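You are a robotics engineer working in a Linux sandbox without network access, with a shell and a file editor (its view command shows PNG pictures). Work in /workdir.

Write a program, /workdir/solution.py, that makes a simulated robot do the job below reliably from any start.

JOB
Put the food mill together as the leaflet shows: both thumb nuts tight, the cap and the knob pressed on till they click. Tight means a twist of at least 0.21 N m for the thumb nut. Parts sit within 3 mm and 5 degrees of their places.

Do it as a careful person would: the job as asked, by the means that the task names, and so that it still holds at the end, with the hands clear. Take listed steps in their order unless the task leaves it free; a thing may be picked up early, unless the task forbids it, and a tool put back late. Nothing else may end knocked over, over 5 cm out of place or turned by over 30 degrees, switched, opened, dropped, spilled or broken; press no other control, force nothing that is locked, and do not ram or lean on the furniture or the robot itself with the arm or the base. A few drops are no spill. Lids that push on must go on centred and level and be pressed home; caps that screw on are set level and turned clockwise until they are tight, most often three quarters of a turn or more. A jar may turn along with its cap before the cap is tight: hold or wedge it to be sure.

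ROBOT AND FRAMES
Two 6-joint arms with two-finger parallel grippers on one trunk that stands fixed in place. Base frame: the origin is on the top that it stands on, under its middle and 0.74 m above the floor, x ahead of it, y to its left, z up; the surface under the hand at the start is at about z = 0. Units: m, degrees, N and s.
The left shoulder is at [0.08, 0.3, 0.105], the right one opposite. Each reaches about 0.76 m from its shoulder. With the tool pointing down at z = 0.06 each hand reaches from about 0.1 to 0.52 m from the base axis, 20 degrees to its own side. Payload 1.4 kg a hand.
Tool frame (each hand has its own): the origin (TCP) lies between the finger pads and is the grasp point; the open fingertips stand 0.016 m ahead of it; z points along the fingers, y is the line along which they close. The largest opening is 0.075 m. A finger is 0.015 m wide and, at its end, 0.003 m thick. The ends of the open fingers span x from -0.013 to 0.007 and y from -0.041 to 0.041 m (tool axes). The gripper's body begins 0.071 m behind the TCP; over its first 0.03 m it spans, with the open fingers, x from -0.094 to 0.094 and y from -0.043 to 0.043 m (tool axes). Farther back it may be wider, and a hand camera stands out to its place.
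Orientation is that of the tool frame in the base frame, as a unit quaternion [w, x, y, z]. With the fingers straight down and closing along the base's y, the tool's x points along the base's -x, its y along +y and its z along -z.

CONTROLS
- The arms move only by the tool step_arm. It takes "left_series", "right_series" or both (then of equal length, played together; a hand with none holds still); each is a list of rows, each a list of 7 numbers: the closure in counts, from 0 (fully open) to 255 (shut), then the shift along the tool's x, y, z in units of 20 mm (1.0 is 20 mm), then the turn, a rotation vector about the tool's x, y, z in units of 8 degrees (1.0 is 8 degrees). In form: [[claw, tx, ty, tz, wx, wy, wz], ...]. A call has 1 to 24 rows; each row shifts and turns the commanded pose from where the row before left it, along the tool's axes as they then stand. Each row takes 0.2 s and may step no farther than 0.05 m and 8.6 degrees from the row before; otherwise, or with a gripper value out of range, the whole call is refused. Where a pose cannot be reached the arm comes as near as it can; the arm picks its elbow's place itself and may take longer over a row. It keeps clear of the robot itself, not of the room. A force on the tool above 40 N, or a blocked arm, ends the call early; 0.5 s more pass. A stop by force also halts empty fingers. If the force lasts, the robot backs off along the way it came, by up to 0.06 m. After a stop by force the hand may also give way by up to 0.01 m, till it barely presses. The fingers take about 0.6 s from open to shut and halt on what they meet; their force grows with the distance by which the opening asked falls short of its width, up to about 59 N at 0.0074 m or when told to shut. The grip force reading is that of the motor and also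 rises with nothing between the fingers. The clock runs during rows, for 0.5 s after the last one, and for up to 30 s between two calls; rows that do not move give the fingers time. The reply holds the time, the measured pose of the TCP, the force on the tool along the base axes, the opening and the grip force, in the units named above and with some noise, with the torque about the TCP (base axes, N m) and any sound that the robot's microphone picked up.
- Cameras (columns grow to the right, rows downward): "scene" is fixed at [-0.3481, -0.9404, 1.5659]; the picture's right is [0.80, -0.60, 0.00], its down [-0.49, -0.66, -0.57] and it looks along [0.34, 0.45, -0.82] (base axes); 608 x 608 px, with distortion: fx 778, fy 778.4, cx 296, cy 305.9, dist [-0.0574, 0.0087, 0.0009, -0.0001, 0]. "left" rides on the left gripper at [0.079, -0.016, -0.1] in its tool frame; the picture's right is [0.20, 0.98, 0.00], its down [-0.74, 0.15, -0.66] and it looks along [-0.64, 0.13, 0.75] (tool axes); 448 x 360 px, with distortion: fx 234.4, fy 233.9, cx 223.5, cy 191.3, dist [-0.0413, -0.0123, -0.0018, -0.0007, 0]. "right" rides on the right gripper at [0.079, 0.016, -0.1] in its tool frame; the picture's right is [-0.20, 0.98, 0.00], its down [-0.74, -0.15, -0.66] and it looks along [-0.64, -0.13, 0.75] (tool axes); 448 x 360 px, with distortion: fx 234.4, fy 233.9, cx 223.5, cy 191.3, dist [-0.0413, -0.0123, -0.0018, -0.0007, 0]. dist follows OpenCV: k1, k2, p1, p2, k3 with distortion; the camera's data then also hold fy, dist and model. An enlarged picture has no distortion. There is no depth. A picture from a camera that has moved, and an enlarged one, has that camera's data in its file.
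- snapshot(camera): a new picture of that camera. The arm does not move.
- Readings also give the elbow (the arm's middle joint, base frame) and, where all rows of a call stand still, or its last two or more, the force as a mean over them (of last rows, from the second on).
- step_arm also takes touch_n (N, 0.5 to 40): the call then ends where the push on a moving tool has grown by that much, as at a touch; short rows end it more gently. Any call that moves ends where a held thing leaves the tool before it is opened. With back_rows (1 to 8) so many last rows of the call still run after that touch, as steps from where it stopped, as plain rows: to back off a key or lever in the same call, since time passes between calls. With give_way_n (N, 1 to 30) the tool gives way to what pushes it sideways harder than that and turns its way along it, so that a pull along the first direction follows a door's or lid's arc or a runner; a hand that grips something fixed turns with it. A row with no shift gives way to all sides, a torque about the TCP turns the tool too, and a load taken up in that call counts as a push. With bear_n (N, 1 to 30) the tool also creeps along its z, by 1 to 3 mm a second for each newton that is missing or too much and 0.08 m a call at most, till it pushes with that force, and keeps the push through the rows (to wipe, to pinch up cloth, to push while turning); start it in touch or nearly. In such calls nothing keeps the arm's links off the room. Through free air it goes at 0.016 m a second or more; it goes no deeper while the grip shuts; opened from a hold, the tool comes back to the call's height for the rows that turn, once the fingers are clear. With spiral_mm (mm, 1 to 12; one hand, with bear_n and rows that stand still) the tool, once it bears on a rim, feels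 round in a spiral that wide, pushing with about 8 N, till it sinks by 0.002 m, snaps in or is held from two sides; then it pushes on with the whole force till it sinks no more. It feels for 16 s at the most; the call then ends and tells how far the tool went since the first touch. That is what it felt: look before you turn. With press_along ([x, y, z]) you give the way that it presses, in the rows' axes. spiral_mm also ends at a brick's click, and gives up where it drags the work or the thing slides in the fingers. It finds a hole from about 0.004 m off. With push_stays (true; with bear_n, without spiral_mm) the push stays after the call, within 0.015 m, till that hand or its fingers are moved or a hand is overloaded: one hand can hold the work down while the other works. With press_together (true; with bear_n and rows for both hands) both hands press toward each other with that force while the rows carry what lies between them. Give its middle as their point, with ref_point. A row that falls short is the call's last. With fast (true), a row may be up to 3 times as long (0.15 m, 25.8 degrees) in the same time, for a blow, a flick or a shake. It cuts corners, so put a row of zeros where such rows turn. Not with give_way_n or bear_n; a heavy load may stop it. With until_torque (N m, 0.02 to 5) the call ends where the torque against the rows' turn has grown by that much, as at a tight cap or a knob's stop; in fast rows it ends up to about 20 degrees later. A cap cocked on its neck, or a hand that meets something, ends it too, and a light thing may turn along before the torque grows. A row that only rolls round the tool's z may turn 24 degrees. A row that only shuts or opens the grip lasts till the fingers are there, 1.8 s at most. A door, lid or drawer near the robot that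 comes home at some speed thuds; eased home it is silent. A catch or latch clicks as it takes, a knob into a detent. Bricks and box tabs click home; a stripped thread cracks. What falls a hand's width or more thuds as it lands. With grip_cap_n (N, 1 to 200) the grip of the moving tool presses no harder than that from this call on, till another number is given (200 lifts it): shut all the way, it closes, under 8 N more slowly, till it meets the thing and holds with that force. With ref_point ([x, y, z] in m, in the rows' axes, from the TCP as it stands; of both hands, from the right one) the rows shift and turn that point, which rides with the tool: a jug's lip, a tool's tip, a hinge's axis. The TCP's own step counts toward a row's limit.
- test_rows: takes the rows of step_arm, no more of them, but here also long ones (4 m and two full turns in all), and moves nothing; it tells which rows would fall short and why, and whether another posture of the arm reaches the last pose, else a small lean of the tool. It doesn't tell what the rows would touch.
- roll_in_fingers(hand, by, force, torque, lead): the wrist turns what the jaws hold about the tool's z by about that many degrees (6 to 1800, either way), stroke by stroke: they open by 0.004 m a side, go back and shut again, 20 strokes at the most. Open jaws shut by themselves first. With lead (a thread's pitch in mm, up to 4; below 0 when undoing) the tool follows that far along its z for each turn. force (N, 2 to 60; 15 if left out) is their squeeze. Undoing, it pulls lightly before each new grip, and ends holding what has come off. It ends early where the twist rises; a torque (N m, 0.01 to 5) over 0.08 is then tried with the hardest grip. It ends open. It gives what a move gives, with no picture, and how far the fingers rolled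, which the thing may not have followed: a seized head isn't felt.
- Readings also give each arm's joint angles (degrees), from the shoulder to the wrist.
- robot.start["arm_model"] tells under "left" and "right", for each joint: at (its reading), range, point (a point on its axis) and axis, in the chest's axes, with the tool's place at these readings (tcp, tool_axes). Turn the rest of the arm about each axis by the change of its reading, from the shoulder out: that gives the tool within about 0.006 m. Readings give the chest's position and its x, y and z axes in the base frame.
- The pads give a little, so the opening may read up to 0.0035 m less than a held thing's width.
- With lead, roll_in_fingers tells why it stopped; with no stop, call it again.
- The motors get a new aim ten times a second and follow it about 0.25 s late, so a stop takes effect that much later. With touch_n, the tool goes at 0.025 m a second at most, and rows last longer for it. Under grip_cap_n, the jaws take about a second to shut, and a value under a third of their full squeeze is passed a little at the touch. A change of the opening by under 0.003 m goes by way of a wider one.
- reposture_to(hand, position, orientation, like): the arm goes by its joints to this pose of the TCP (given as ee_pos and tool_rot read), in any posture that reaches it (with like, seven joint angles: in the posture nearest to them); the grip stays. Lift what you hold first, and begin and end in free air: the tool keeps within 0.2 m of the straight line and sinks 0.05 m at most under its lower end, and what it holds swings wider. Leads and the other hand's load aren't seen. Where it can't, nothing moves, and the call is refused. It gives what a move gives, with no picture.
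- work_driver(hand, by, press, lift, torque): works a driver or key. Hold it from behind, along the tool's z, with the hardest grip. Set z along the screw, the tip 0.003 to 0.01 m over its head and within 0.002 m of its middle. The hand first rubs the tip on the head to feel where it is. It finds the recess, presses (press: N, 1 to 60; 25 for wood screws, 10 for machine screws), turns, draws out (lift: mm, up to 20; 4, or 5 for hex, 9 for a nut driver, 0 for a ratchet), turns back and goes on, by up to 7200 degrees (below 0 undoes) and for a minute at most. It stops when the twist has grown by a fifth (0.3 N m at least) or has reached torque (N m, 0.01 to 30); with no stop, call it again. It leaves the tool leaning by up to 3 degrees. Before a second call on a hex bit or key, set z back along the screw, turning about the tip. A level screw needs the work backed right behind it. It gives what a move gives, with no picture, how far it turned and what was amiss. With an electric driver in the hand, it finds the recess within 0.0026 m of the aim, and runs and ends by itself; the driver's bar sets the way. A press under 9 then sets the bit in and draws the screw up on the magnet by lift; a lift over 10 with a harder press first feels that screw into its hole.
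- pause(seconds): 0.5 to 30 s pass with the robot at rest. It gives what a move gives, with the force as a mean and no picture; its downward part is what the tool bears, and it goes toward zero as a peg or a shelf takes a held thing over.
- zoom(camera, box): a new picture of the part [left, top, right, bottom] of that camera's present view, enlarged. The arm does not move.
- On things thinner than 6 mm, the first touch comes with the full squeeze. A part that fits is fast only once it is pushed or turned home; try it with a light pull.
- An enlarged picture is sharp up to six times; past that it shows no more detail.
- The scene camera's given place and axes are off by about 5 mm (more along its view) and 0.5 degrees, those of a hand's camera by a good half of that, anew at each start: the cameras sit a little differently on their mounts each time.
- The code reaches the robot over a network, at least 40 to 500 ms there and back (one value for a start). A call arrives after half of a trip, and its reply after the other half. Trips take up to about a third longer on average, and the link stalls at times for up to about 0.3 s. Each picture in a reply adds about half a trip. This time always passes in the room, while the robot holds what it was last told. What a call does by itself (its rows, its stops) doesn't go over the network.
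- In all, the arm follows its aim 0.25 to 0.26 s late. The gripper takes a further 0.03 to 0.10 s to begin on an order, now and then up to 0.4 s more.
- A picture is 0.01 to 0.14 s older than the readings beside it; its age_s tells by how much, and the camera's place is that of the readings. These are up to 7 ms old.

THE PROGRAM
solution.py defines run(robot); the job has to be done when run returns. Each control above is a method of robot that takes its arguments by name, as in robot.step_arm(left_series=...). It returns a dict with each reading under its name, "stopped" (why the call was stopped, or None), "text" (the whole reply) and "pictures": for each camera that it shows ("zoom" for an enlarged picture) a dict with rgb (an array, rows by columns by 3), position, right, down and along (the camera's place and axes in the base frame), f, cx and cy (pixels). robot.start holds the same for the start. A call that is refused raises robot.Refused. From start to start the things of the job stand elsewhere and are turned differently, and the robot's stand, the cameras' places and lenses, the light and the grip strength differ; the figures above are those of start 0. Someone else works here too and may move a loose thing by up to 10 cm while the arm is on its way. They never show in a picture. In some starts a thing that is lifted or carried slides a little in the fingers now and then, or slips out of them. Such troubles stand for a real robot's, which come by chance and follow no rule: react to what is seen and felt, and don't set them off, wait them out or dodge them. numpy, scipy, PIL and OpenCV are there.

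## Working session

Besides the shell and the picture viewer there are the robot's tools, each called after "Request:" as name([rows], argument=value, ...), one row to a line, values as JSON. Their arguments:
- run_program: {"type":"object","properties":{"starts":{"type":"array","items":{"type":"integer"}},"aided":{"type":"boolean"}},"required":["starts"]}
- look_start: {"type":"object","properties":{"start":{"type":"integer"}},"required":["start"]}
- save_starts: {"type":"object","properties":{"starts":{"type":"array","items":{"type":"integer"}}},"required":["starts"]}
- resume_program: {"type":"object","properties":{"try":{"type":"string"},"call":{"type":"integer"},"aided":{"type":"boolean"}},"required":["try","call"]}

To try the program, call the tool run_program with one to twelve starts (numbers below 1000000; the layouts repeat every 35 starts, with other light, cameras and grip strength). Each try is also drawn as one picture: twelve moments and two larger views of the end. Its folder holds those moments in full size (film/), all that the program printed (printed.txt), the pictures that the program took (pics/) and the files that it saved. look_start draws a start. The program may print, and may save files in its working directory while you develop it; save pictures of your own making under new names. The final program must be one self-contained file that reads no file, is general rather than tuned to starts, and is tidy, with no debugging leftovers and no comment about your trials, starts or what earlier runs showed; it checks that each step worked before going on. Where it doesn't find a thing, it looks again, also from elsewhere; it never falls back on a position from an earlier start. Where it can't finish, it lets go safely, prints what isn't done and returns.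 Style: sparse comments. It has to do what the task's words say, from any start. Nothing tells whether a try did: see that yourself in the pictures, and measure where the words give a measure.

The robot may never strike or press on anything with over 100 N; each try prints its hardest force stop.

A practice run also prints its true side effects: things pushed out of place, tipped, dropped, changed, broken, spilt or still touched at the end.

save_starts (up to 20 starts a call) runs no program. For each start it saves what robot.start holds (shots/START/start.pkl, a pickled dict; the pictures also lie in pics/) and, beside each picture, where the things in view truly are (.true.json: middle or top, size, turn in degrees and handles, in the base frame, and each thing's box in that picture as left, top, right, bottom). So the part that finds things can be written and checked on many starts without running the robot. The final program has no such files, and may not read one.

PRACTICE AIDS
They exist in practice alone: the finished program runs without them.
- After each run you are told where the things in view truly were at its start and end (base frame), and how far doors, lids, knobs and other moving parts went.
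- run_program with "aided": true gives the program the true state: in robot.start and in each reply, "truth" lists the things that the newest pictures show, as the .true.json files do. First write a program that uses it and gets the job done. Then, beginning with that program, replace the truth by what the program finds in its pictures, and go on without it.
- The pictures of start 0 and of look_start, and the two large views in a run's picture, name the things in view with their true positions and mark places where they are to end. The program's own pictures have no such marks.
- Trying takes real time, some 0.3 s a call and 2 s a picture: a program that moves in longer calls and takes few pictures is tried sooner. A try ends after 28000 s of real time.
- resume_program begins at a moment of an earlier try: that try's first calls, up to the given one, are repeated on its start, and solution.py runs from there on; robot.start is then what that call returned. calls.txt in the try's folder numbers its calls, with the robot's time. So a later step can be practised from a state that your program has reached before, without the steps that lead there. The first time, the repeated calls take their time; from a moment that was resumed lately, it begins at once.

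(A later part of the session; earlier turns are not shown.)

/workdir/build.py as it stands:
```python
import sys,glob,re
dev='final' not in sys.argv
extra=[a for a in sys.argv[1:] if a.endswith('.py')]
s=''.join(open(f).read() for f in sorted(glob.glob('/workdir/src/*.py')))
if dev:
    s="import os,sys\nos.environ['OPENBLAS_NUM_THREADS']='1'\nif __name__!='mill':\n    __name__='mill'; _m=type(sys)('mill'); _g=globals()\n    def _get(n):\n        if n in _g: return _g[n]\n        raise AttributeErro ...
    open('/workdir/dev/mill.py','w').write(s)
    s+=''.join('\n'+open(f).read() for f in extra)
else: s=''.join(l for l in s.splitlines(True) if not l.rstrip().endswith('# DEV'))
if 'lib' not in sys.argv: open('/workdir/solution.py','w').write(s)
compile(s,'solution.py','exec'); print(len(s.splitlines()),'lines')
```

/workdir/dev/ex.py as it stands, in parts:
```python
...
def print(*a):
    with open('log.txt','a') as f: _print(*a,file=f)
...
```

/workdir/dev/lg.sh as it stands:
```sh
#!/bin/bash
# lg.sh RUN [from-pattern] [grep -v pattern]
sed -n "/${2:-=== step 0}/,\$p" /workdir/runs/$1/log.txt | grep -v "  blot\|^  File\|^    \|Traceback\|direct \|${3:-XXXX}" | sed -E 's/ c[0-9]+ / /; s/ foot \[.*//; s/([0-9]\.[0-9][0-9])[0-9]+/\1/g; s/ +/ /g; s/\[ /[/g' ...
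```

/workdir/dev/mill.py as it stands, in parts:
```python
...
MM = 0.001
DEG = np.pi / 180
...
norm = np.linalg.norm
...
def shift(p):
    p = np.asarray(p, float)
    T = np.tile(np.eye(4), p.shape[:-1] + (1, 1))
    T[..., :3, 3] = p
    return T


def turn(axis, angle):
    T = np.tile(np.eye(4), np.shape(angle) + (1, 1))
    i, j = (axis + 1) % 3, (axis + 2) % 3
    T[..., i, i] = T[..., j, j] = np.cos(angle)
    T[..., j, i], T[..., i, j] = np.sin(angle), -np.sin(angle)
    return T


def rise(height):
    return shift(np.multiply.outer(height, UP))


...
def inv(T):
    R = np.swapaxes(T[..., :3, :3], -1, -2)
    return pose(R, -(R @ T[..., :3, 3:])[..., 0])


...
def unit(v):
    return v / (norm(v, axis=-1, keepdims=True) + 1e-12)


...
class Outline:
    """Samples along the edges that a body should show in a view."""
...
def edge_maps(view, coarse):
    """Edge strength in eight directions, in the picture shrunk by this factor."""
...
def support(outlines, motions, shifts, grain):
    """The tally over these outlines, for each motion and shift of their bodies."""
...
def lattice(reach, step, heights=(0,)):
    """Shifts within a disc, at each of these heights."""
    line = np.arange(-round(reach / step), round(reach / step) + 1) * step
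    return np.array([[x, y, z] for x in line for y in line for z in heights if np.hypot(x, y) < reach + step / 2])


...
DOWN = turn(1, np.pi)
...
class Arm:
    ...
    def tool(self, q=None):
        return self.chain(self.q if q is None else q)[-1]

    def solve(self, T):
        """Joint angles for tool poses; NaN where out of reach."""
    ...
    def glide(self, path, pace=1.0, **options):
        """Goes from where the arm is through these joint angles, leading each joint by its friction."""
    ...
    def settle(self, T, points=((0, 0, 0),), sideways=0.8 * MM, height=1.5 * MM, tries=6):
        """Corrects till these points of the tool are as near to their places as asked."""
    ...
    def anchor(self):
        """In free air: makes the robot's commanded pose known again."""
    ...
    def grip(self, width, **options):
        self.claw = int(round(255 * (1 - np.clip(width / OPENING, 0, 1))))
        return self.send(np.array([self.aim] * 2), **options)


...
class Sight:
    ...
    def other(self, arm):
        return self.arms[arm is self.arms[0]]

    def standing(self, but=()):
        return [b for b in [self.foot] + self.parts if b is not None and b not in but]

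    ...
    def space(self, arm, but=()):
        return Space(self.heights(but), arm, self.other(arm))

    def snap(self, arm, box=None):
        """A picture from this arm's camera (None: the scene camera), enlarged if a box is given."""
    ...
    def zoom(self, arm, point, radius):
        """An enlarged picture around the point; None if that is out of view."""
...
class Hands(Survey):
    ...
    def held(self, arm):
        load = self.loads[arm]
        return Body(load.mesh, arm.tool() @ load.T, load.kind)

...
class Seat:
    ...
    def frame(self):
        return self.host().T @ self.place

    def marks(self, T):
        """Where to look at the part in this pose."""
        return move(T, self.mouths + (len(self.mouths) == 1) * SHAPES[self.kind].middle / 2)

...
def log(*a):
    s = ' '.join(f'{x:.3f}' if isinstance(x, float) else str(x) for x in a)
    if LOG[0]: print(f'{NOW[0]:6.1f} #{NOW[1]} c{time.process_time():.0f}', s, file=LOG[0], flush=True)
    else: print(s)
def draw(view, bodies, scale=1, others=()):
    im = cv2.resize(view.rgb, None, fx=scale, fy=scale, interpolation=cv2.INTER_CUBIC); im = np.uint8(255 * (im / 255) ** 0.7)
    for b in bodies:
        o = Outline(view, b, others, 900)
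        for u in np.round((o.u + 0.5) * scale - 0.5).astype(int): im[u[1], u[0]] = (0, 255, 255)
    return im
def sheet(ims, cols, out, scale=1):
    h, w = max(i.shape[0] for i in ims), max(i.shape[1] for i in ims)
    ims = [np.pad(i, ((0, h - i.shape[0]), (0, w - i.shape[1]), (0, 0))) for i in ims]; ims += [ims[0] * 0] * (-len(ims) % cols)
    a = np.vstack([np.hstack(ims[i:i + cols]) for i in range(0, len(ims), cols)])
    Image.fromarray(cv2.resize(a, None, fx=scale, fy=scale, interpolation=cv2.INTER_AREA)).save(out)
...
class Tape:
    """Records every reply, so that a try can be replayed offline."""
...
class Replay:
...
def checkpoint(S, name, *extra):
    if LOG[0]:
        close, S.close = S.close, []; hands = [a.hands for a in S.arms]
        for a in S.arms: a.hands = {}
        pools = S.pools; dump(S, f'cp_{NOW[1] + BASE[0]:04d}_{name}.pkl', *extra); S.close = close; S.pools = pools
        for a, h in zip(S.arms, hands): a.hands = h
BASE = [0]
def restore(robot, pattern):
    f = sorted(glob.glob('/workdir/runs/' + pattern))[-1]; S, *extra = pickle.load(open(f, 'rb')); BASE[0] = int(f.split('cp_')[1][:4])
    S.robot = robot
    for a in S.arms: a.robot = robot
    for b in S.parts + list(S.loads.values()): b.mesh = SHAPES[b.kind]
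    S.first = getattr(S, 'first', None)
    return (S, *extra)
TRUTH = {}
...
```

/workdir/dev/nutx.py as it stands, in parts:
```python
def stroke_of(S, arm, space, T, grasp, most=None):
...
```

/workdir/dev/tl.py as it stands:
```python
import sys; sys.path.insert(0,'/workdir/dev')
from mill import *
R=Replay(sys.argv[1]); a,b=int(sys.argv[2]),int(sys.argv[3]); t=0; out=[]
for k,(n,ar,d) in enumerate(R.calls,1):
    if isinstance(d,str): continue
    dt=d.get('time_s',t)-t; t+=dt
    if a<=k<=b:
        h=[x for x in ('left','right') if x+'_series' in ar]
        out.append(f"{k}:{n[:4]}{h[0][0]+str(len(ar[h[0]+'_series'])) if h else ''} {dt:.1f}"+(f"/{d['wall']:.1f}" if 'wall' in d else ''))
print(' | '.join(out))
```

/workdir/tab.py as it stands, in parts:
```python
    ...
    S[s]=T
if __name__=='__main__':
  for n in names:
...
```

View /tmp/v.jpg

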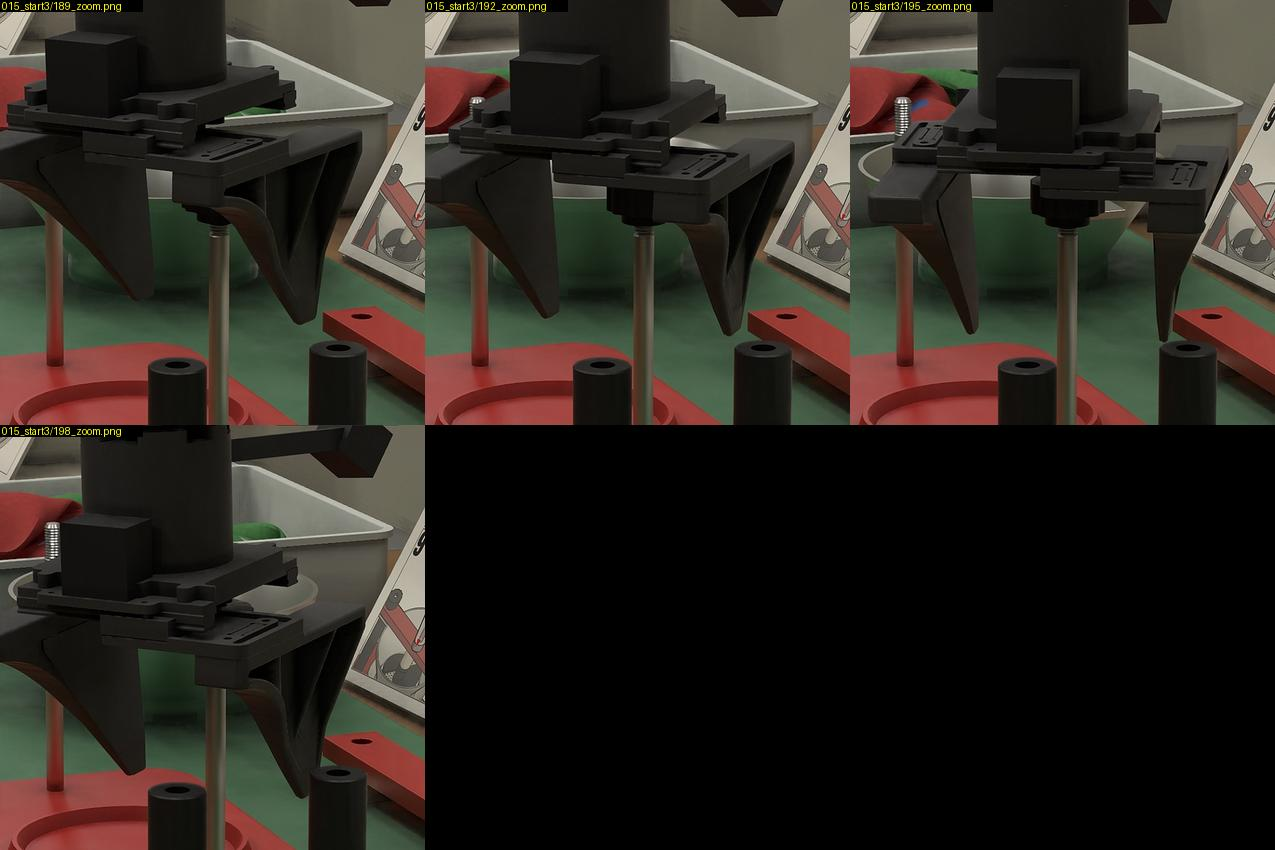

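```bash
cd /workdir && ls runs/015_start3/cp*ready*; cat > dev/run_n.py <<'EOF'
def brief(r): return [l[:140] for l in r['text'].splitlines() if not l.startswith(('left', 'right', 'chest', 'time'))]
def run(robot):
    robot = Tape(robot)
    try:
        S, arm, seat, twist = restore(robot, '015_start3/cp_*_ready.pkl')
        S.snap(None)
        def nut(): return max(TRUTH['nut'], key=lambda t: t['centre'][2])
        def show(tag, r=None):
            t = nut(); f = TRUTH['mill foot'][0]
            log(tag, 'tcp', np.round((inv(seat.frame()) @ arm.tool())[:3, 3] / MM, 1), 'lag', np.round((arm.aim - arm.reading)[5] / DEG, 1), 'F', arm.force, 'Mz', arm.moment[2], 'w', np.round(arm.width / MM, 1), 'nut', t['centre'][2] * 1000, t['yaw'], 'ft', np.array(f['centre'][:2]) * 1000, f['yaw'], brief(r) if r else '')
        T = seat.frame() @ rise(0.024)
        yaws = stroke_of(S, arm, S.space(arm), T, DOWN)[1:-1]
        q = arm.solve(T @ turn(2, yaws) @ DOWN); at = len(q) // 2
        for k in range(14):
            arm.anchor()
            at = np.abs(q - arm.q).max(1).argmin()
            arm.glide(q[:max(at, 1)][::-1], 3, fast=True); show('back')
            arm.settle(arm.tool(q[0]), sideways=1.5 * MM, height=2 * MM, tries=1)
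            arm.grip(0, grip_cap_n=15)
            r = arm.glide(np.vstack([arm.q, q[1:]]), (1.5, 2, 3)[k % 3], fast=True, until_torque=0.15); show(f'stroke {k}', r)
            if r['stopped'] and k > 3: break
            arm.grip(0.05)
        checkpoint(S, 'snug', arm, seat, twist)
        arm.grip(0.05); arm.anchor(); at = np.abs(q - arm.q).max(1).argmin()
        arm.glide(q[8:max(at, 9)][::-1], 3, fast=True); arm.settle(arm.tool(q[8]), sideways=1 * MM, height=2 * MM, tries=2)
        arm.grip(0, grip_cap_n=200); show('hard')
        for k in range(1, 30):
            r = arm.glide([arm.solve(T @ turn(2, yaws[8] - 4 * k * DEG) @ DOWN)], 0.5); show(f'tighten {4 * k}', r)
            if 'crack' in r['text'] or abs(TRUTH['mill foot'][0]['yaw'] + 90) > 8: break
    except Exception:
        import traceback; log(traceback.format_exc()); print('FAILED')
EOF
python3 build.py dev/nutx.py dev/run_n.py
```

```text
runs/015_start3/cp_0152_ready.pkl
2118 lines
```

Request:
resume_program(try="015_start3", call=152, aided=true)

```text
start 3: the program ran to its end; ended at 485 s after 72 calls; force stops 0; side effects: mill nut is still touched; picture: runs/016_start3/film.png
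truly, at the start (base frame, m): catch bowl middle [0.392, -0.507, 0.039], turned -90.0 degrees; spacer tube middle [0.272, -0.447, 0.064], turned -90.0 degrees; spacer tube middle [0.207, -0.447, 0.064], turned -90.0 degrees; mill hopper middle [0.38, 0.023, 0.046], turned -90.0 degrees; sieve disc middle [0.19, -0.065, 0.028], turned -16.0 degrees; mill paddle middle [0.127, 0.095, 0.045], turned 93.0 degrees; thrust bush middle [0.135, -0.536, 0.014], turned -92.0 degrees; mill bridge middle [0.412, -0.262, 0.031], turned -90.0 degrees; mill crank middle [0.393, -0.637, 0.042], turned 0.0 degrees; thumb nut middle [0.178, -0.647, 0.025], turned 160.0 degrees; thumb nut middle [0.267, -0.636, 0.025], turned 82.0 degrees; spindle cap middle [0.244, -0.718, 0.009], turned 168.0 degrees; crank knob middle [0.369, -0.726, 0.021], turned 151.0 degrees; blue tea towel middle [0.407, 0.294, 0.019]; red napkin middle [0.353, 0.262, 0.035]; linen basket middle [0.427, 0.273, 0.033], turned 0.0 degrees
truly, at the end (base frame, m): catch bowl middle [0.392, -0.507, 0.039], turned -90.0 degrees; spacer tube middle [0.272, -0.447, 0.064], turned -90.0 degrees; spacer tube middle [0.207, -0.447, 0.064], turned -90.0 degrees; mill hopper middle [0.38, 0.023, 0.046], turned -90.0 degrees; sieve disc middle [0.19, -0.065, 0.028], turned -16.0 degrees; mill paddle middle [0.127, 0.095, 0.045], turned 92.0 degrees; thrust bush middle [0.135, -0.536, 0.014], turned -92.0 degrees; mill bridge middle [0.412, -0.262, 0.031], turned -90.0 degrees; mill crank middle [0.392, -0.637, 0.042], turned 0.0 degrees; thumb nut middle [0.178, -0.647, 0.025], turned 160.0 degrees; thumb nut middle [0.256, -0.364, 0.146], turned -166.0 degrees; spindle cap middle [0.244, -0.718, 0.009], turned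 168.0 degrees; crank knob middle [0.369, -0.726, 0.021], turned 151.0 degrees; mill foot middle [0.256, -0.262, 0.085], turned -90.0 degrees; mill board middle [0.322, -0.262, 0.016], turned -90.0 degrees; mill leaflet middle [0.61, -0.134, 0.133], turned -87.0 degrees
```

```bash
cd /workdir; W=230 dev/lg.sh 016_start3 "." "settled\|measure\|stopped:" | sed 's/\.00//g'; python3 dev/tl.py 016_start3 1 16
```

```text
 303.3 #2 back tcp [0.7 -0.3 22.8] lag -0.50 F [2.2 0.8 1.4] Mz -0.03 w 44.10 nut 153 16 ft [257. -262.] -90 
 315.4 #5 stroke 0 tcp [-1.9 2.5 22.3] lag 0.40 F [4. -1.9 -0.4] Mz 0.03 w 28.70 nut 152 150 ft [257. -262.] -90 []
 320.5 #7 back tcp [-0.2 0. 22.3] lag -0.70 F [-0.1 -0.3 -1. ] Mz -0.02 w 49.80 nut 152 150 ft [257. -262.] -90 
 328.8 #9 stroke 1 tcp [-2.9 2.3 21.4] lag 0.20 F [1.1 -0.4 -0.4] Mz 0.08 w 28.90 nut 151 -84 ft [257. -262.] -90 []
 333.8 #11 back tcp [0.2 -0. 23.8] lag -0.80 F [1.2 0.3 0.7] Mz -0.04 w 50.10 nut 151 -84 ft [257. -262.] -90 
 340.4 #13 stroke 2 tcp [-3.1 2.7 23.3] lag 0.70 F [2.2 -0.5 0.6] Mz 0.06 w 29.30 nut 150 44 ft [257. -262.] -90 []
 345.5 #15 back tcp [-0.1 0.2 23.7] lag -0.80 F [0.4 0.8 -0.4] Mz -0.03 w 50.60 nut 150 44 ft [257. -262.] -90 
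 355.4 #18 stroke 3 tcp [-2.9 2.4 22.6] lag 0.40 F [3. -1.1 -0.9] Mz 0.06 w 29.30 nut 150 174 ft [257. -262.] -90 []
 360.5 #20 back tcp [-0.3 0.3 22.9] lag -0.80 F [1.5 -0.1 1.1] Mz -0.03 w 50 nut 150 174 ft [257. -262.] -90 
 369.6 #22 stroke 4 tcp [-2.4 2. 22.5] lag 0.20 F [2.1 -1.8 0.3] Mz 0.09 w 28.60 nut 149 -59 ft [257. -262.] -90 []
 374.6 #24 back tcp [-0. -0.4 23.6] lag -0.70 F [1.6 -0.3 1.4] Mz 0.05 w 49.70 nut 149 -60 ft [257. -262.] -90 
 381.7 #26 stroke 5 tcp [-2. 2.6 22.5] lag 0.90 F [2.3 -0.9 2.1] Mz 0.06 w 29.10 nut 148 68 ft [257. -262.] -90 []
 386.8 #28 back tcp [0.4 -0.8 24.4] lag -0.70 F [1.2 0.9 0.4] Mz -0.03 w 50.40 nut 148 68 ft [257. -262.] -90 
 397.8 #31 stroke 6 tcp [-3.8 2.6 23.1] lag 0.40 F [0.8 -1.6 -0.9] Mz 0.09 w 29.40 nut 147 -163 ft [257. -262.] -90 []
 402.8 #33 back tcp [-0.5 0.6 23.7] lag -0.90 F [2.4 0.1 1. ] Mz -0.05 w 50.80 nut 147 -163 ft [257. -262.] -90 
 412.3 #35 stroke 7 tcp [-2.3 2.4 22.5] lag 0.70 F [3.3 -0.3 -0.5] Mz 0.04 w 28.70 nut 146 -32 ft [257. -262.] -90 []
 417.4 #37 back tcp [-0.2 -0.5 24. ] lag -0.70 F [0.8 1. 0.6] Mz -0.02 w 50.10 nut 146 -32 ft [257. -262.] -90 
 428.1 #43 hard tcp [-0.1 0.1 23.6] lag -0.20 F [1.5 0.2 0.8] Mz -0.11 w 28.20 nut 146 -159 ft [257. -262.] -90 
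 429.9 #44 tighten 4 tcp [0.4 0.2 23.6] lag 2.50 F [-0.5 0.3 0.5] Mz 0.26 w 28.20 nut 146 -161 ft [257. -262.] -90 []
 431.7 #45 tighten 8 tcp [0.4 0.1 23.7] lag 2.20 F [-2.2 0.7 0.8] Mz 0.23 w 28.20 nut 146 -164 ft [257. -262.] -90 []
 433.5 #46 tighten 12 tcp [0.2 0.6 23.5] lag 3.70 F [-1.9 1.8 0.1] Mz 0.53 w 28.20 nut 146 -165 ft [257. -262.] -90 []
 435.6 #47 tighten 16 tcp [0.5 1. 23.6] lag 5.10 F [-1.5 3.2 0.1] Mz 0.83 w 28.30 nut 146 -166 ft [257. -262.] -90 []
 437.6 #48 tighten 20 tcp [0.2 1.4 23.7] lag 5.70 F [-0.9 1.2 1.4] Mz 0.89 w 28.30 nut 146 -166 ft [257. -262.] -90 []
 439.6 #49 tighten 24 tcp [-0.2 2.1 23.7] lag 5.30 F [-2.1 1.9 0.1] Mz 0.83 w 28.60 nut 146 -166 ft [257. -262.] -90 []
 441.7 #50 tighten 28 tcp [-0.6 3.3 23.6] lag 4.30 F [-0.2 1.4 -2.1] Mz 0.72 w 28.70 nut 146 -166 ft [257. -262.] -90 []
 443.7 #51 tighten 32 tcp [-0.8 3.5 23.6] lag 4.10 F [0.9 4.1 0.1] Mz 0.62 w 28.60 nut 146 -166 ft [257. -262.] -90 []
 445.7 #52 tighten 36 tcp [-0.7 3.9 23.6] lag 3.30 F [-0.5 2. 0.4] Mz 0.46 w 28.80 nut 146 -166 ft [257. -262.] -90 []
 447.8 #53 tighten 40 tcp [-0.4 3.9 23.6] lag 2.60 F [1.4 1.7 0.8] Mz 0.54 w 28.10 nut 146 -166 ft [257. -262.] -90 []
 449.8 #54 tighten 44 tcp [-0.4 4. 23.6] lag 4.30 F [-1.3 2.9 0. ] Mz 0.71 w 28 nut 146 -166 ft [257. -262.] -90 []
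 451.8 #55 tighten 48 tcp [-0.4 4.1 23.7] lag 5.50 F [0.3 4.1 0.7] Mz 1.06 w 28.10 nut 146 -166 ft [257. -262.] -90 []
 454.0 #56 tighten 52 tcp [-0.4 4.8 23.7] lag 5.40 F [1.8 3.2 1.5] Mz 1 w 28.40 nut 146 -166 ft [257. -262.] -90 []
 456.3 #57 tighten 56 tcp [0.4 6.2 23.7] lag 5.30 F [3.1 1.4 3.6] Mz 0.97 w 28.60 nut 146 -166 ft [257. -262.] -90 []
 458.3 #58 tighten 60 tcp [1.5 7.2 23.8] lag 2.40 F [1.9 1.3 3.5] Mz 0.47 w 28.10 nut 146 -166 ft [257. -262.] -90 []
 460.1 #59 tighten 64 tcp [2.3 8.3 23.8] lag 3.20 F [2.4 1.3 3.3] Mz 0.50 w 27.80 nut 146 -166 ft [257. -262.] -90 []
 462.1 #60 tighten 68 tcp [2.8 8.7 23.9] lag 3.80 F [4.6 1.4 2. ] Mz 0.62 w 27.70 nut 146 -166 ft [257. -262.] -90 []
 464.1 #61 tighten 72 tcp [3.7 9.2 23.9] lag 4 F [4.9 -1.3 3. ] Mz 0.52 w 27.70 nut 146 -166 ft [257. -262.] -90 []
 468.1 #63 tighten 80 tcp [11.9 15.5 23.3] lag 0.80 F [4.7 -3.2 1.7] Mz 0.03 w 0.30 nut 146 -166 ft [256. -262.] -90 []
 469.9 #64 tighten 84 tcp [12.3 15. 23.5] lag 0.80 F [5.5 -4.3 0.5] Mz 0.05 w 0.30 nut 146 -166 ft [256. -262.] -90 []
 471.7 #65 tighten 88 tcp [12. 15.2 23.3] lag 1.30 F [3. -4.3 1.1] Mz 0.04 w 0.30 nut 146 -166 ft [256. -262.] -90 []
 473.5 #66 tighten 92 tcp [12.5 14.6 23.4] lag 0.70 F [5.9 -3.3 1.2] Mz 0.07 w 0.30 nut 146 -166 ft [256. -262.] -90 []
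 475.4 #67 tighten 96 tcp [12.6 14.3 23.3] lag 0.50 F [5. -3.4 0.7] Mz 0.03 w 0.30 nut 146 -166 ft [256. -262.] -90 []
 477.2 #68 tighten 100 tcp [12.9 14. 23.3] lag 0.40 F [4.1 -3. -0.7] Mz 0.06 w 0.30 nut 146 -166 ft [256. -262.] -90 []
 479.0 #69 tighten 104 tcp [13. 13.6 23.4] lag 0.50 F [3.6 -3.6 0.7] Mz 0.03 w 0.30 nut 146 -166 ft [256. -262.] -90 []
 480.9 #70 tighten 108 tcp [13.5 13.3 23.5] lag 0.40 F [3.9 -4.6 2.3] Mz 0.03 w 0.30 nut 146 -166 ft [256. -262.] -90 []
 482.7 #71 tighten 112 tcp [14.3 12.9 23. ] lag 0.50 F [3.9 -3.6 1.2] Mz 0.03 w 0.30 nut 146 -166 ft [256. -262.] -90 []
 484.5 #72 tighten 116 tcp [14.1 12.9 23.1] lag 0.40 F [2.8 -6.1 2. ] Mz 0.05 w 0.30 nut 146 -166 ft [256. -262.] -90 []
1:snap 0.0/1.8 | 2:stepr10 303.3/2.3 | 3:stepr2 2.0/2.7 | 4:stepr24 8.7/19.1 | 5:stepr3 1.4/3.4 | 6:stepr2 1.3/1.8 | 7:stepr16 3.8/3.6 | 8:stepr2 2.8/3.5 | 9:stepr22 5.5/10.1 | 10:stepr2 1.2/1.2 | 11:stepr16 3.8/2.6 | 12:stepr2 2.4/3.6 | 13:stepr16 4.2/8.2 | 14:stepr2 1.3/1.6 | 15:stepr16 3.8/2.8 | 16:stepr2 2.4/3.1
```

```bash
cd /workdir
cat > /tmp/m.py <<'EOF'
import sys; sys.path.insert(0,'/workdir/dev')
import mill
from mill import *
def at(run, pattern):
    R=Replay(run); S,*extra=restore(R, f'{run}/cp_{pattern}.pkl'); NOW[1]=BASE[0]; BASE[0]=0
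    return (R,S,*extra)
if __name__=='__main__':
    R,S,arm,seat,twist=at('013_start3','*hover_nut')
    part=S.held(arm); marks=seat.marks(part.T)
    V=[S.zoom(e,marks[0],seat.sight) for e in (arm,S.other(arm),None)]
    others=S.standing()+[part]
    ray=unit(part.middle-V[0].T[:3,3])
    shifts=np.outer(np.arange(-2,10)*MM,ray)
    for v in V:
        sh=lattice(6*MM,0.75*MM)@v.T[:3,:3].T
        sc=support([Outline(v,S.foot,others,90)],np.eye(4)[None],sh,MM)[0]; step=sh[(sc*(1-25*norm(sh,axis=1))).argmax()]
        if v is not V[0]: v.T=shift(-step)@v.T
        o=Outline(v,part,others,90)
        print(step/MM,len(o),support([o],np.eye(4)[None],shifts,1.3*MM)[0])
    E=edge_maps(V[2],3).max(0)
    sheet([draw(v,[part,S.foot],1 if v.arm else .735,others) for v in V],3,'/tmp/v.jpg')
EOF
python3 build.py lib; python3 /tmp/m.py
```

```text
2031 lines
[-0.358 -0.392 -0.53 ] 48 [0.475 0.475 0.475 0.475 0.475 0.475 0.475 0.475 0.475 0.475 0.475 0.475]
[-1.803  0.98   0.538] 47 [0.221 0.287 0.323 0.358 0.319 0.294 0.262 0.227 0.216 0.209 0.209 0.172]
[ 3.435 -1.518 -0.723] 46 [0.408 0.408 0.419 0.429 0.429 0.464 0.464 0.514 0.514 0.417 0.351 0.351]
```

View /tmp/v.jpg

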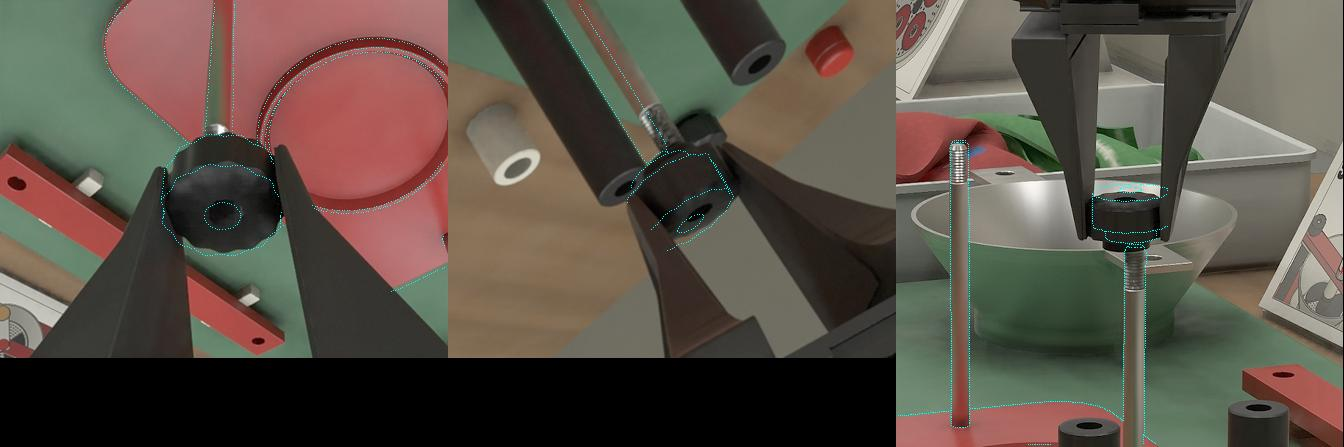

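```bash
cd /workdir && wc -l src/*.py dev/*.py && cat src/10_geo.py src/20_shapes.py
```

```text
    93 src/10_geo.py
   137 src/20_shapes.py
   267 src/30_vision.py
   208 src/40_arm.py
   130 src/50_space.py
   226 src/60_sight.py
   306 src/70_survey.py
    86 src/80_grips.py
   276 src/85_hands.py
   175 src/90_job.py
    42 dev/ba.py
    40 dev/ex.py
    26 dev/fitfinger.py
    30 dev/fitshape.py
   117 dev/hooks.py
    51 dev/kin.py
     7 dev/lg.py
  2031 dev/mill.py
    54 dev/nutx.py
    10 dev/off_cal.py
    14 dev/off_search.py
    19 dev/plot.py
    10 dev/run_a.py
    14 dev/run_b.py
    14 dev/run_cal.py
    31 dev/run_n.py
    17 dev/run_self.py
    52 dev/shapes.py
     7 dev/stack.py
    10 dev/tl.py
   145 dev/vis.py
  4645 total
"""Assembles the food mill.

Known shapes are fitted to the edges in the pictures. That calibrates both arms against the mill's
foot, finds the loose parts, and measures each held part against its seat before it is lowered.
"""
import copy

import cv2
import numpy as np
from scipy.spatial import cKDTree
from scipy.spatial.transform import Rotation

cv2.setNumThreads(1)
MM = 0.001
DEG = np.pi / 180
UP = np.array([0.0, 0.0, 1.0])
norm = np.linalg.norm
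rng = np.random.default_rng(0)


class Trouble(Exception):
    """An attempt went wrong; the step may be tried again."""


# ---------------------------------------------------------------- poses (4x4, any leading axes)

def shift(p):
    p = np.asarray(p, float)
    T = np.tile(np.eye(4), p.shape[:-1] + (1, 1))
    T[..., :3, 3] = p
    return T


def turn(axis, angle):
    T = np.tile(np.eye(4), np.shape(angle) + (1, 1))
    i, j = (axis + 1) % 3, (axis + 2) % 3
    T[..., i, i] = T[..., j, j] = np.cos(angle)
    T[..., j, i], T[..., i, j] = np.sin(angle), -np.sin(angle)
    return T


def rise(height):
    return shift(np.multiply.outer(height, UP))


def pose(R, p):
    T = shift(p)
    T[..., :3, :3] = R
    return T


def inv(T):
    R = np.swapaxes(T[..., :3, :3], -1, -2)
    return pose(R, -(R @ T[..., :3, 3:])[..., 0])


def move(T, P):
    P = np.asarray(P, float)
    if P.ndim == 1:
        return T[..., :3, :3] @ P + T[..., :3, 3]
    return P @ np.swapaxes(T[..., :3, :3], -1, -2) + T[..., None, :3, 3]


def spin(rotvec, pivot=(0, 0, 0)):
    R = Rotation.from_rotvec(rotvec).as_matrix()
    return pose(R, pivot - R @ np.asarray(pivot, float))


def rotvec(T):
    return Rotation.from_matrix(T[..., :3, :3]).as_rotvec()


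def unit(v):
    return v / (norm(v, axis=-1, keepdims=True) + 1e-12)


def angle(a, b):
    return np.arccos(np.clip((unit(a) * unit(b)).sum(-1), -1, 1))


def between(A, B, t):
    """Poses on the straight way from A to B."""
    R = Rotation.from_rotvec(np.multiply.outer(t, rotvec(B @ inv(A)))).as_matrix()
    return pose(R @ A[:3, :3], A[:3, 3] + np.multiply.outer(t, B[:3, 3] - A[:3, 3]))


def each(A, B):
    """All products of a pose from A and one from B."""
    return (A.reshape(-1, 1, 4, 4) @ B.reshape(1, -1, 4, 4)).reshape(-1, 4, 4)


def degrees(*args):
    return np.arange(*args) * DEG


# ---------------------------------------------------------------- shapes (mm; origin under the middle)

class Mesh:
    def __init__(self, *solids):
        starts = np.cumsum([0] + [len(v) for v, _ in solids])
        self.points = np.vstack([v for v, _ in solids]) * MM
        faces = np.vstack([f + s for (_, f), s in zip(solids, starts)])
        a, b, c = self.points[faces.T]
        normals = np.cross(b - a, c - a)
        real = norm(normals, axis=1) > 1e-13
        self.faces, self.normals = faces[real], unit(normals[real])
        self.areas = norm(normals[real], axis=1) / 2
        self.levels = (self.normals * a[real]).sum(1)
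        sides = np.sort(np.vstack([self.faces[:, k] for k in ([0, 1], [1, 2], [2, 0])]), axis=1)
        order = np.lexsort(sides.T)
        sides, owner = sides[order], order % len(self.faces)
        twin = np.flatnonzero((sides[1:] == sides[:-1]).all(1))
        self.edges, self.flanks = sides[twin], np.c_[owner[twin], owner[twin + 1]]
        self.sharp = angle(*self.normals[self.flanks.T]) > 38 * DEG
        self.middle = (self.points.min(0) + self.points.max(0)) / 2
        self.radius = norm(self.points - self.middle, axis=1).max()
        self.samples, self.contours = {}, {}

    def dots(self, step):
        """Points all over the surface, about a step apart."""
        if step not in self.samples:
            dice = np.random.default_rng(0)
            a, b = self.points[self.edges[self.sharp].T]
            k = np.repeat(np.arange(len(a)), np.ceil(3 * norm(a - b, axis=1) / step).astype(int))
            on_edges = a[k] + dice.random((len(k), 1)) * (b - a)[k]
            k = np.repeat(np.arange(len(self.faces)), np.ceil(3 * self.areas / step ** 2).astype(int))
            on_faces = (dice.dirichlet([1, 1, 1], len(k))[..., None] * self.points[self.faces[k]]).sum(1)
            P = np.vstack([self.points, on_edges, on_faces])
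            cell = np.round(P / step).astype(np.int64) @ [1 << 40, 1 << 20, 1]
            self.samples[step] = P[np.unique(cell, return_index=True)[1]]
        return self.samples[step]


def loft(*rings, hollow=False):
    m, n = len(rings), len(rings[0])
    V, i = np.vstack(rings), np.arange(n)
    j, F = (i + 1) % n, []
    for k in range(m if hollow else m - 1):
        a, b = k * n, (k + 1) % m * n
        F += [np.c_[a + i, a + j, b + j], np.c_[a + i, b + j, b + i]]
    if not hollow:
        V = np.vstack([V, np.mean(rings[0], 0), np.mean(rings[-1], 0)])
        F += [np.c_[j, i, [m * n] * n], np.c_[(m - 1) * n + i, (m - 1) * n + j, [m * n + 1] * n]]
    return V, np.vstack(F)


def ring(r, z, n=32, x=0.0):
    a, r = np.arange(n) * 2 * np.pi / n, r * (1 + np.pi ** 2 / (3 * n * n))
    return np.c_[x + r * np.cos(a), r * np.sin(a), [z] * n]


def lathe(*profile, n=32, x=0.0, hollow=False):
    return loft(*[ring(r, z, n, x) for r, z in profile], hollow=hollow)


def rect(x0, x1, y0, y1, z, r=0.0):
    corners = (x1 - r, y1 - r), (x0 + r, y1 - r), (x0 + r, y0 + r), (x1 - r, y0 + r)
    return np.array([[x + r * np.cos(a), y + r * np.sin(a), z] for k, (x, y) in enumerate(corners)
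                     for a in (k + np.linspace(0, 1, 5 if r else 1)) * np.pi / 2])


def box(x0, x1, y0, y1, z0, z1, r=0.0):
    return loft(rect(x0, x1, y0, y1, z0, r), rect(x0, x1, y0, y1, z1, r))


def rod(a, b, r, n=10, ends=0.0):
    a, b = np.array(a, float), np.array(b, float)
    z = unit(b - a)
    x = unit(np.cross(z, [0.3, 0.5, 0.8]))
    V, F = lathe((r, -ends), (r, norm(b - a) + ends), n=n)
    return a + V @ np.array([x, np.cross(z, x), z]), F


def bore(r, z0, z1, x):
    return lathe((r, z0), (r + 0.3, (z0 + z1) / 2), (r, z1 + 0.01), n=16, x=x, hollow=True)


def blade(start):
    return loft(*[move(turn(2, (start + 120 * t) * DEG) @ rise(0.3 + 15.7 * t),
                       [[9, 0, 0], [9, 0, 3.2], [43, 0, 3.2], [43, 0, 0]]) for t in np.linspace(0, 1, 13)])


def jaw(side, width, pad=False):
    """One finger in the tool's frame; pad: only the part whose edges show clearly."""
    levels = [(-61, -95, 5.4, 25.6), (-53, -95, 4.2, 24), (-42, -61, 3.1, 20.6)]
    if pad:
        levels = [(-60.8, -72, 5.4, 25.6), (-48, -62.7, 3.5, 23.1)]
    return loft(*[rect(x, 6.5, *sorted(side * (width / 2 + np.array([inner, outer]))), z)
                  for z, x, inner, outer in levels + [(-10.7, -29.1, 0.9, 7.6), (16, -5.9, 0, 2.8)]])


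def gripper(width, side):
    """The whole hand at this opening (mm)."""
    span = max(width / 2 + 27, 46)
    return Mesh(jaw(1, width), jaw(-1, width), box(-95, 7, -span, span, -69, -61), box(-90, 4, -46, 46, -88, -69),
                rod((-44, 0, -88), (-44, 0, -150), 31), rod((-20, 0, -120), (80, -16 * side, -114), 7, 4),
                rod((79, -16 * side, -100), (95, -19 * side, -119), 16, 8))


ROD_X, ROD_TOP, BOARD_TOP, FOOT_TOP = 102, 154, 16, 28
FOOT_PLATE = box(-124.5, 124.5, -69.5, 69.5, BOARD_TOP, FOOT_TOP, 24)
FOOT_RING = lathe((52.5, FOOT_TOP), (50.5, 33), (48.5, 33), (46.5, FOOT_TOP), (47.5, 23), n=48, hollow=True)
RODS = [lathe((3.9, FOOT_TOP), (3.9, 152), (2.9, ROD_TOP), n=16, x=x) for x in (-ROD_X, ROD_X)]
BOARD = Mesh(box(-408, 408, -88, 218, 0, BOARD_TOP))
FOOT = Mesh(FOOT_PLATE, FOOT_RING, *RODS)
LOBES = 14.4 + 0.52 * np.cos(np.arange(48) * np.pi / 2)

SHAPES = {
    'tube': Mesh(lathe((4.55, 0), (10.86, 0), (10.86, 95), (4.55, 95), hollow=True)),
    'bowl': Mesh(lathe((41.6, 0), (55.9, 12), (62.4, 26), (69.9, 44.7), (68.6, 46), (59.4, 26), (52.9, 13),
                       (42.3, 4), n=48)),
    'hopper': Mesh(lathe((41.9, 0), (49.8, 0), (49.8, 10.6), (81.2, 58.9), (78.5, 59), (48, 10.6), (48, 3.3),
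                         (41.9, 3.3), n=48, hollow=True),
                   box(81, 117, -15, 15, 56, 59), box(-117, -81, -15, 15, 56, 59),
                   bore(5, 56, 59, ROD_X), bore(5, 56, 59, -ROD_X)),
    'sieve': Mesh(lathe((47, 0), (47, 2), n=48), lathe((6.1, 2), (6.1, 19.2), (4.2, 23), n=16)),
    'paddle': Mesh(lathe((11.9, 0), (11.9, 24.5), (10.9, 25.5), n=24), lathe((6.4, 25.5), (6.4, 64.2), (5.6, 65), n=20),
                   box(-4, 4, -4, 4, 65, 76.2), lathe((2.9, 76.2), (2.9, 86), (1.8, 87), n=16), blade(0), blade(180)),
    'bush': Mesh(lathe((7.2, 0), (11.9, 0), (11.9, 27), (7.2, 27), hollow=True)),
    'bridge': Mesh(box(-117, 117, -13.85, 13.85, 0, 10),
                   bore(4.7, 0, 10, ROD_X), bore(4.7, 0, 10, -ROD_X), bore(7.75, 0, 10, 0)),
    'nut': Mesh(loft(ring(4.3, 0, 48), ring(9.56, 0, 48), ring(9.56, 5, 48), ring(LOBES, 5, 48), ring(LOBES, 17, 48),
                     ring(4.3, 18, 48), hollow=True)),
    'crank': Mesh(loft(rect(-4.93, 4.93, -4.93, 4.93, 0, 0.05), rect(-12, 72.3, -12.1, 12.1, 0, 6),
                       rect(-12, 72.3, -12.1, 12.1, 10.9, 6), rect(-4.93, 4.93, -4.93, 4.93, 10.9, 0.05), hollow=True),
                  lathe((4.46, 10.9), (4.46, 29.8), (3.2, 31), n=16, x=62.4)),
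    'knob': Mesh(lathe((4.5, 15), (4.5, 0), (10.9, 0), (10.9, 7), (14.4, 16), (14.9, 22), (14.9, 34), (13.7, 38.5),
                       (10.8, 41), (6, 42))),
    'cap': Mesh(lathe((3.25, 9), (3.25, 0), (10.9, 0), (10.9, 13), (10.5, 15), (9.3, 16.4), (7, 17))),
}
```

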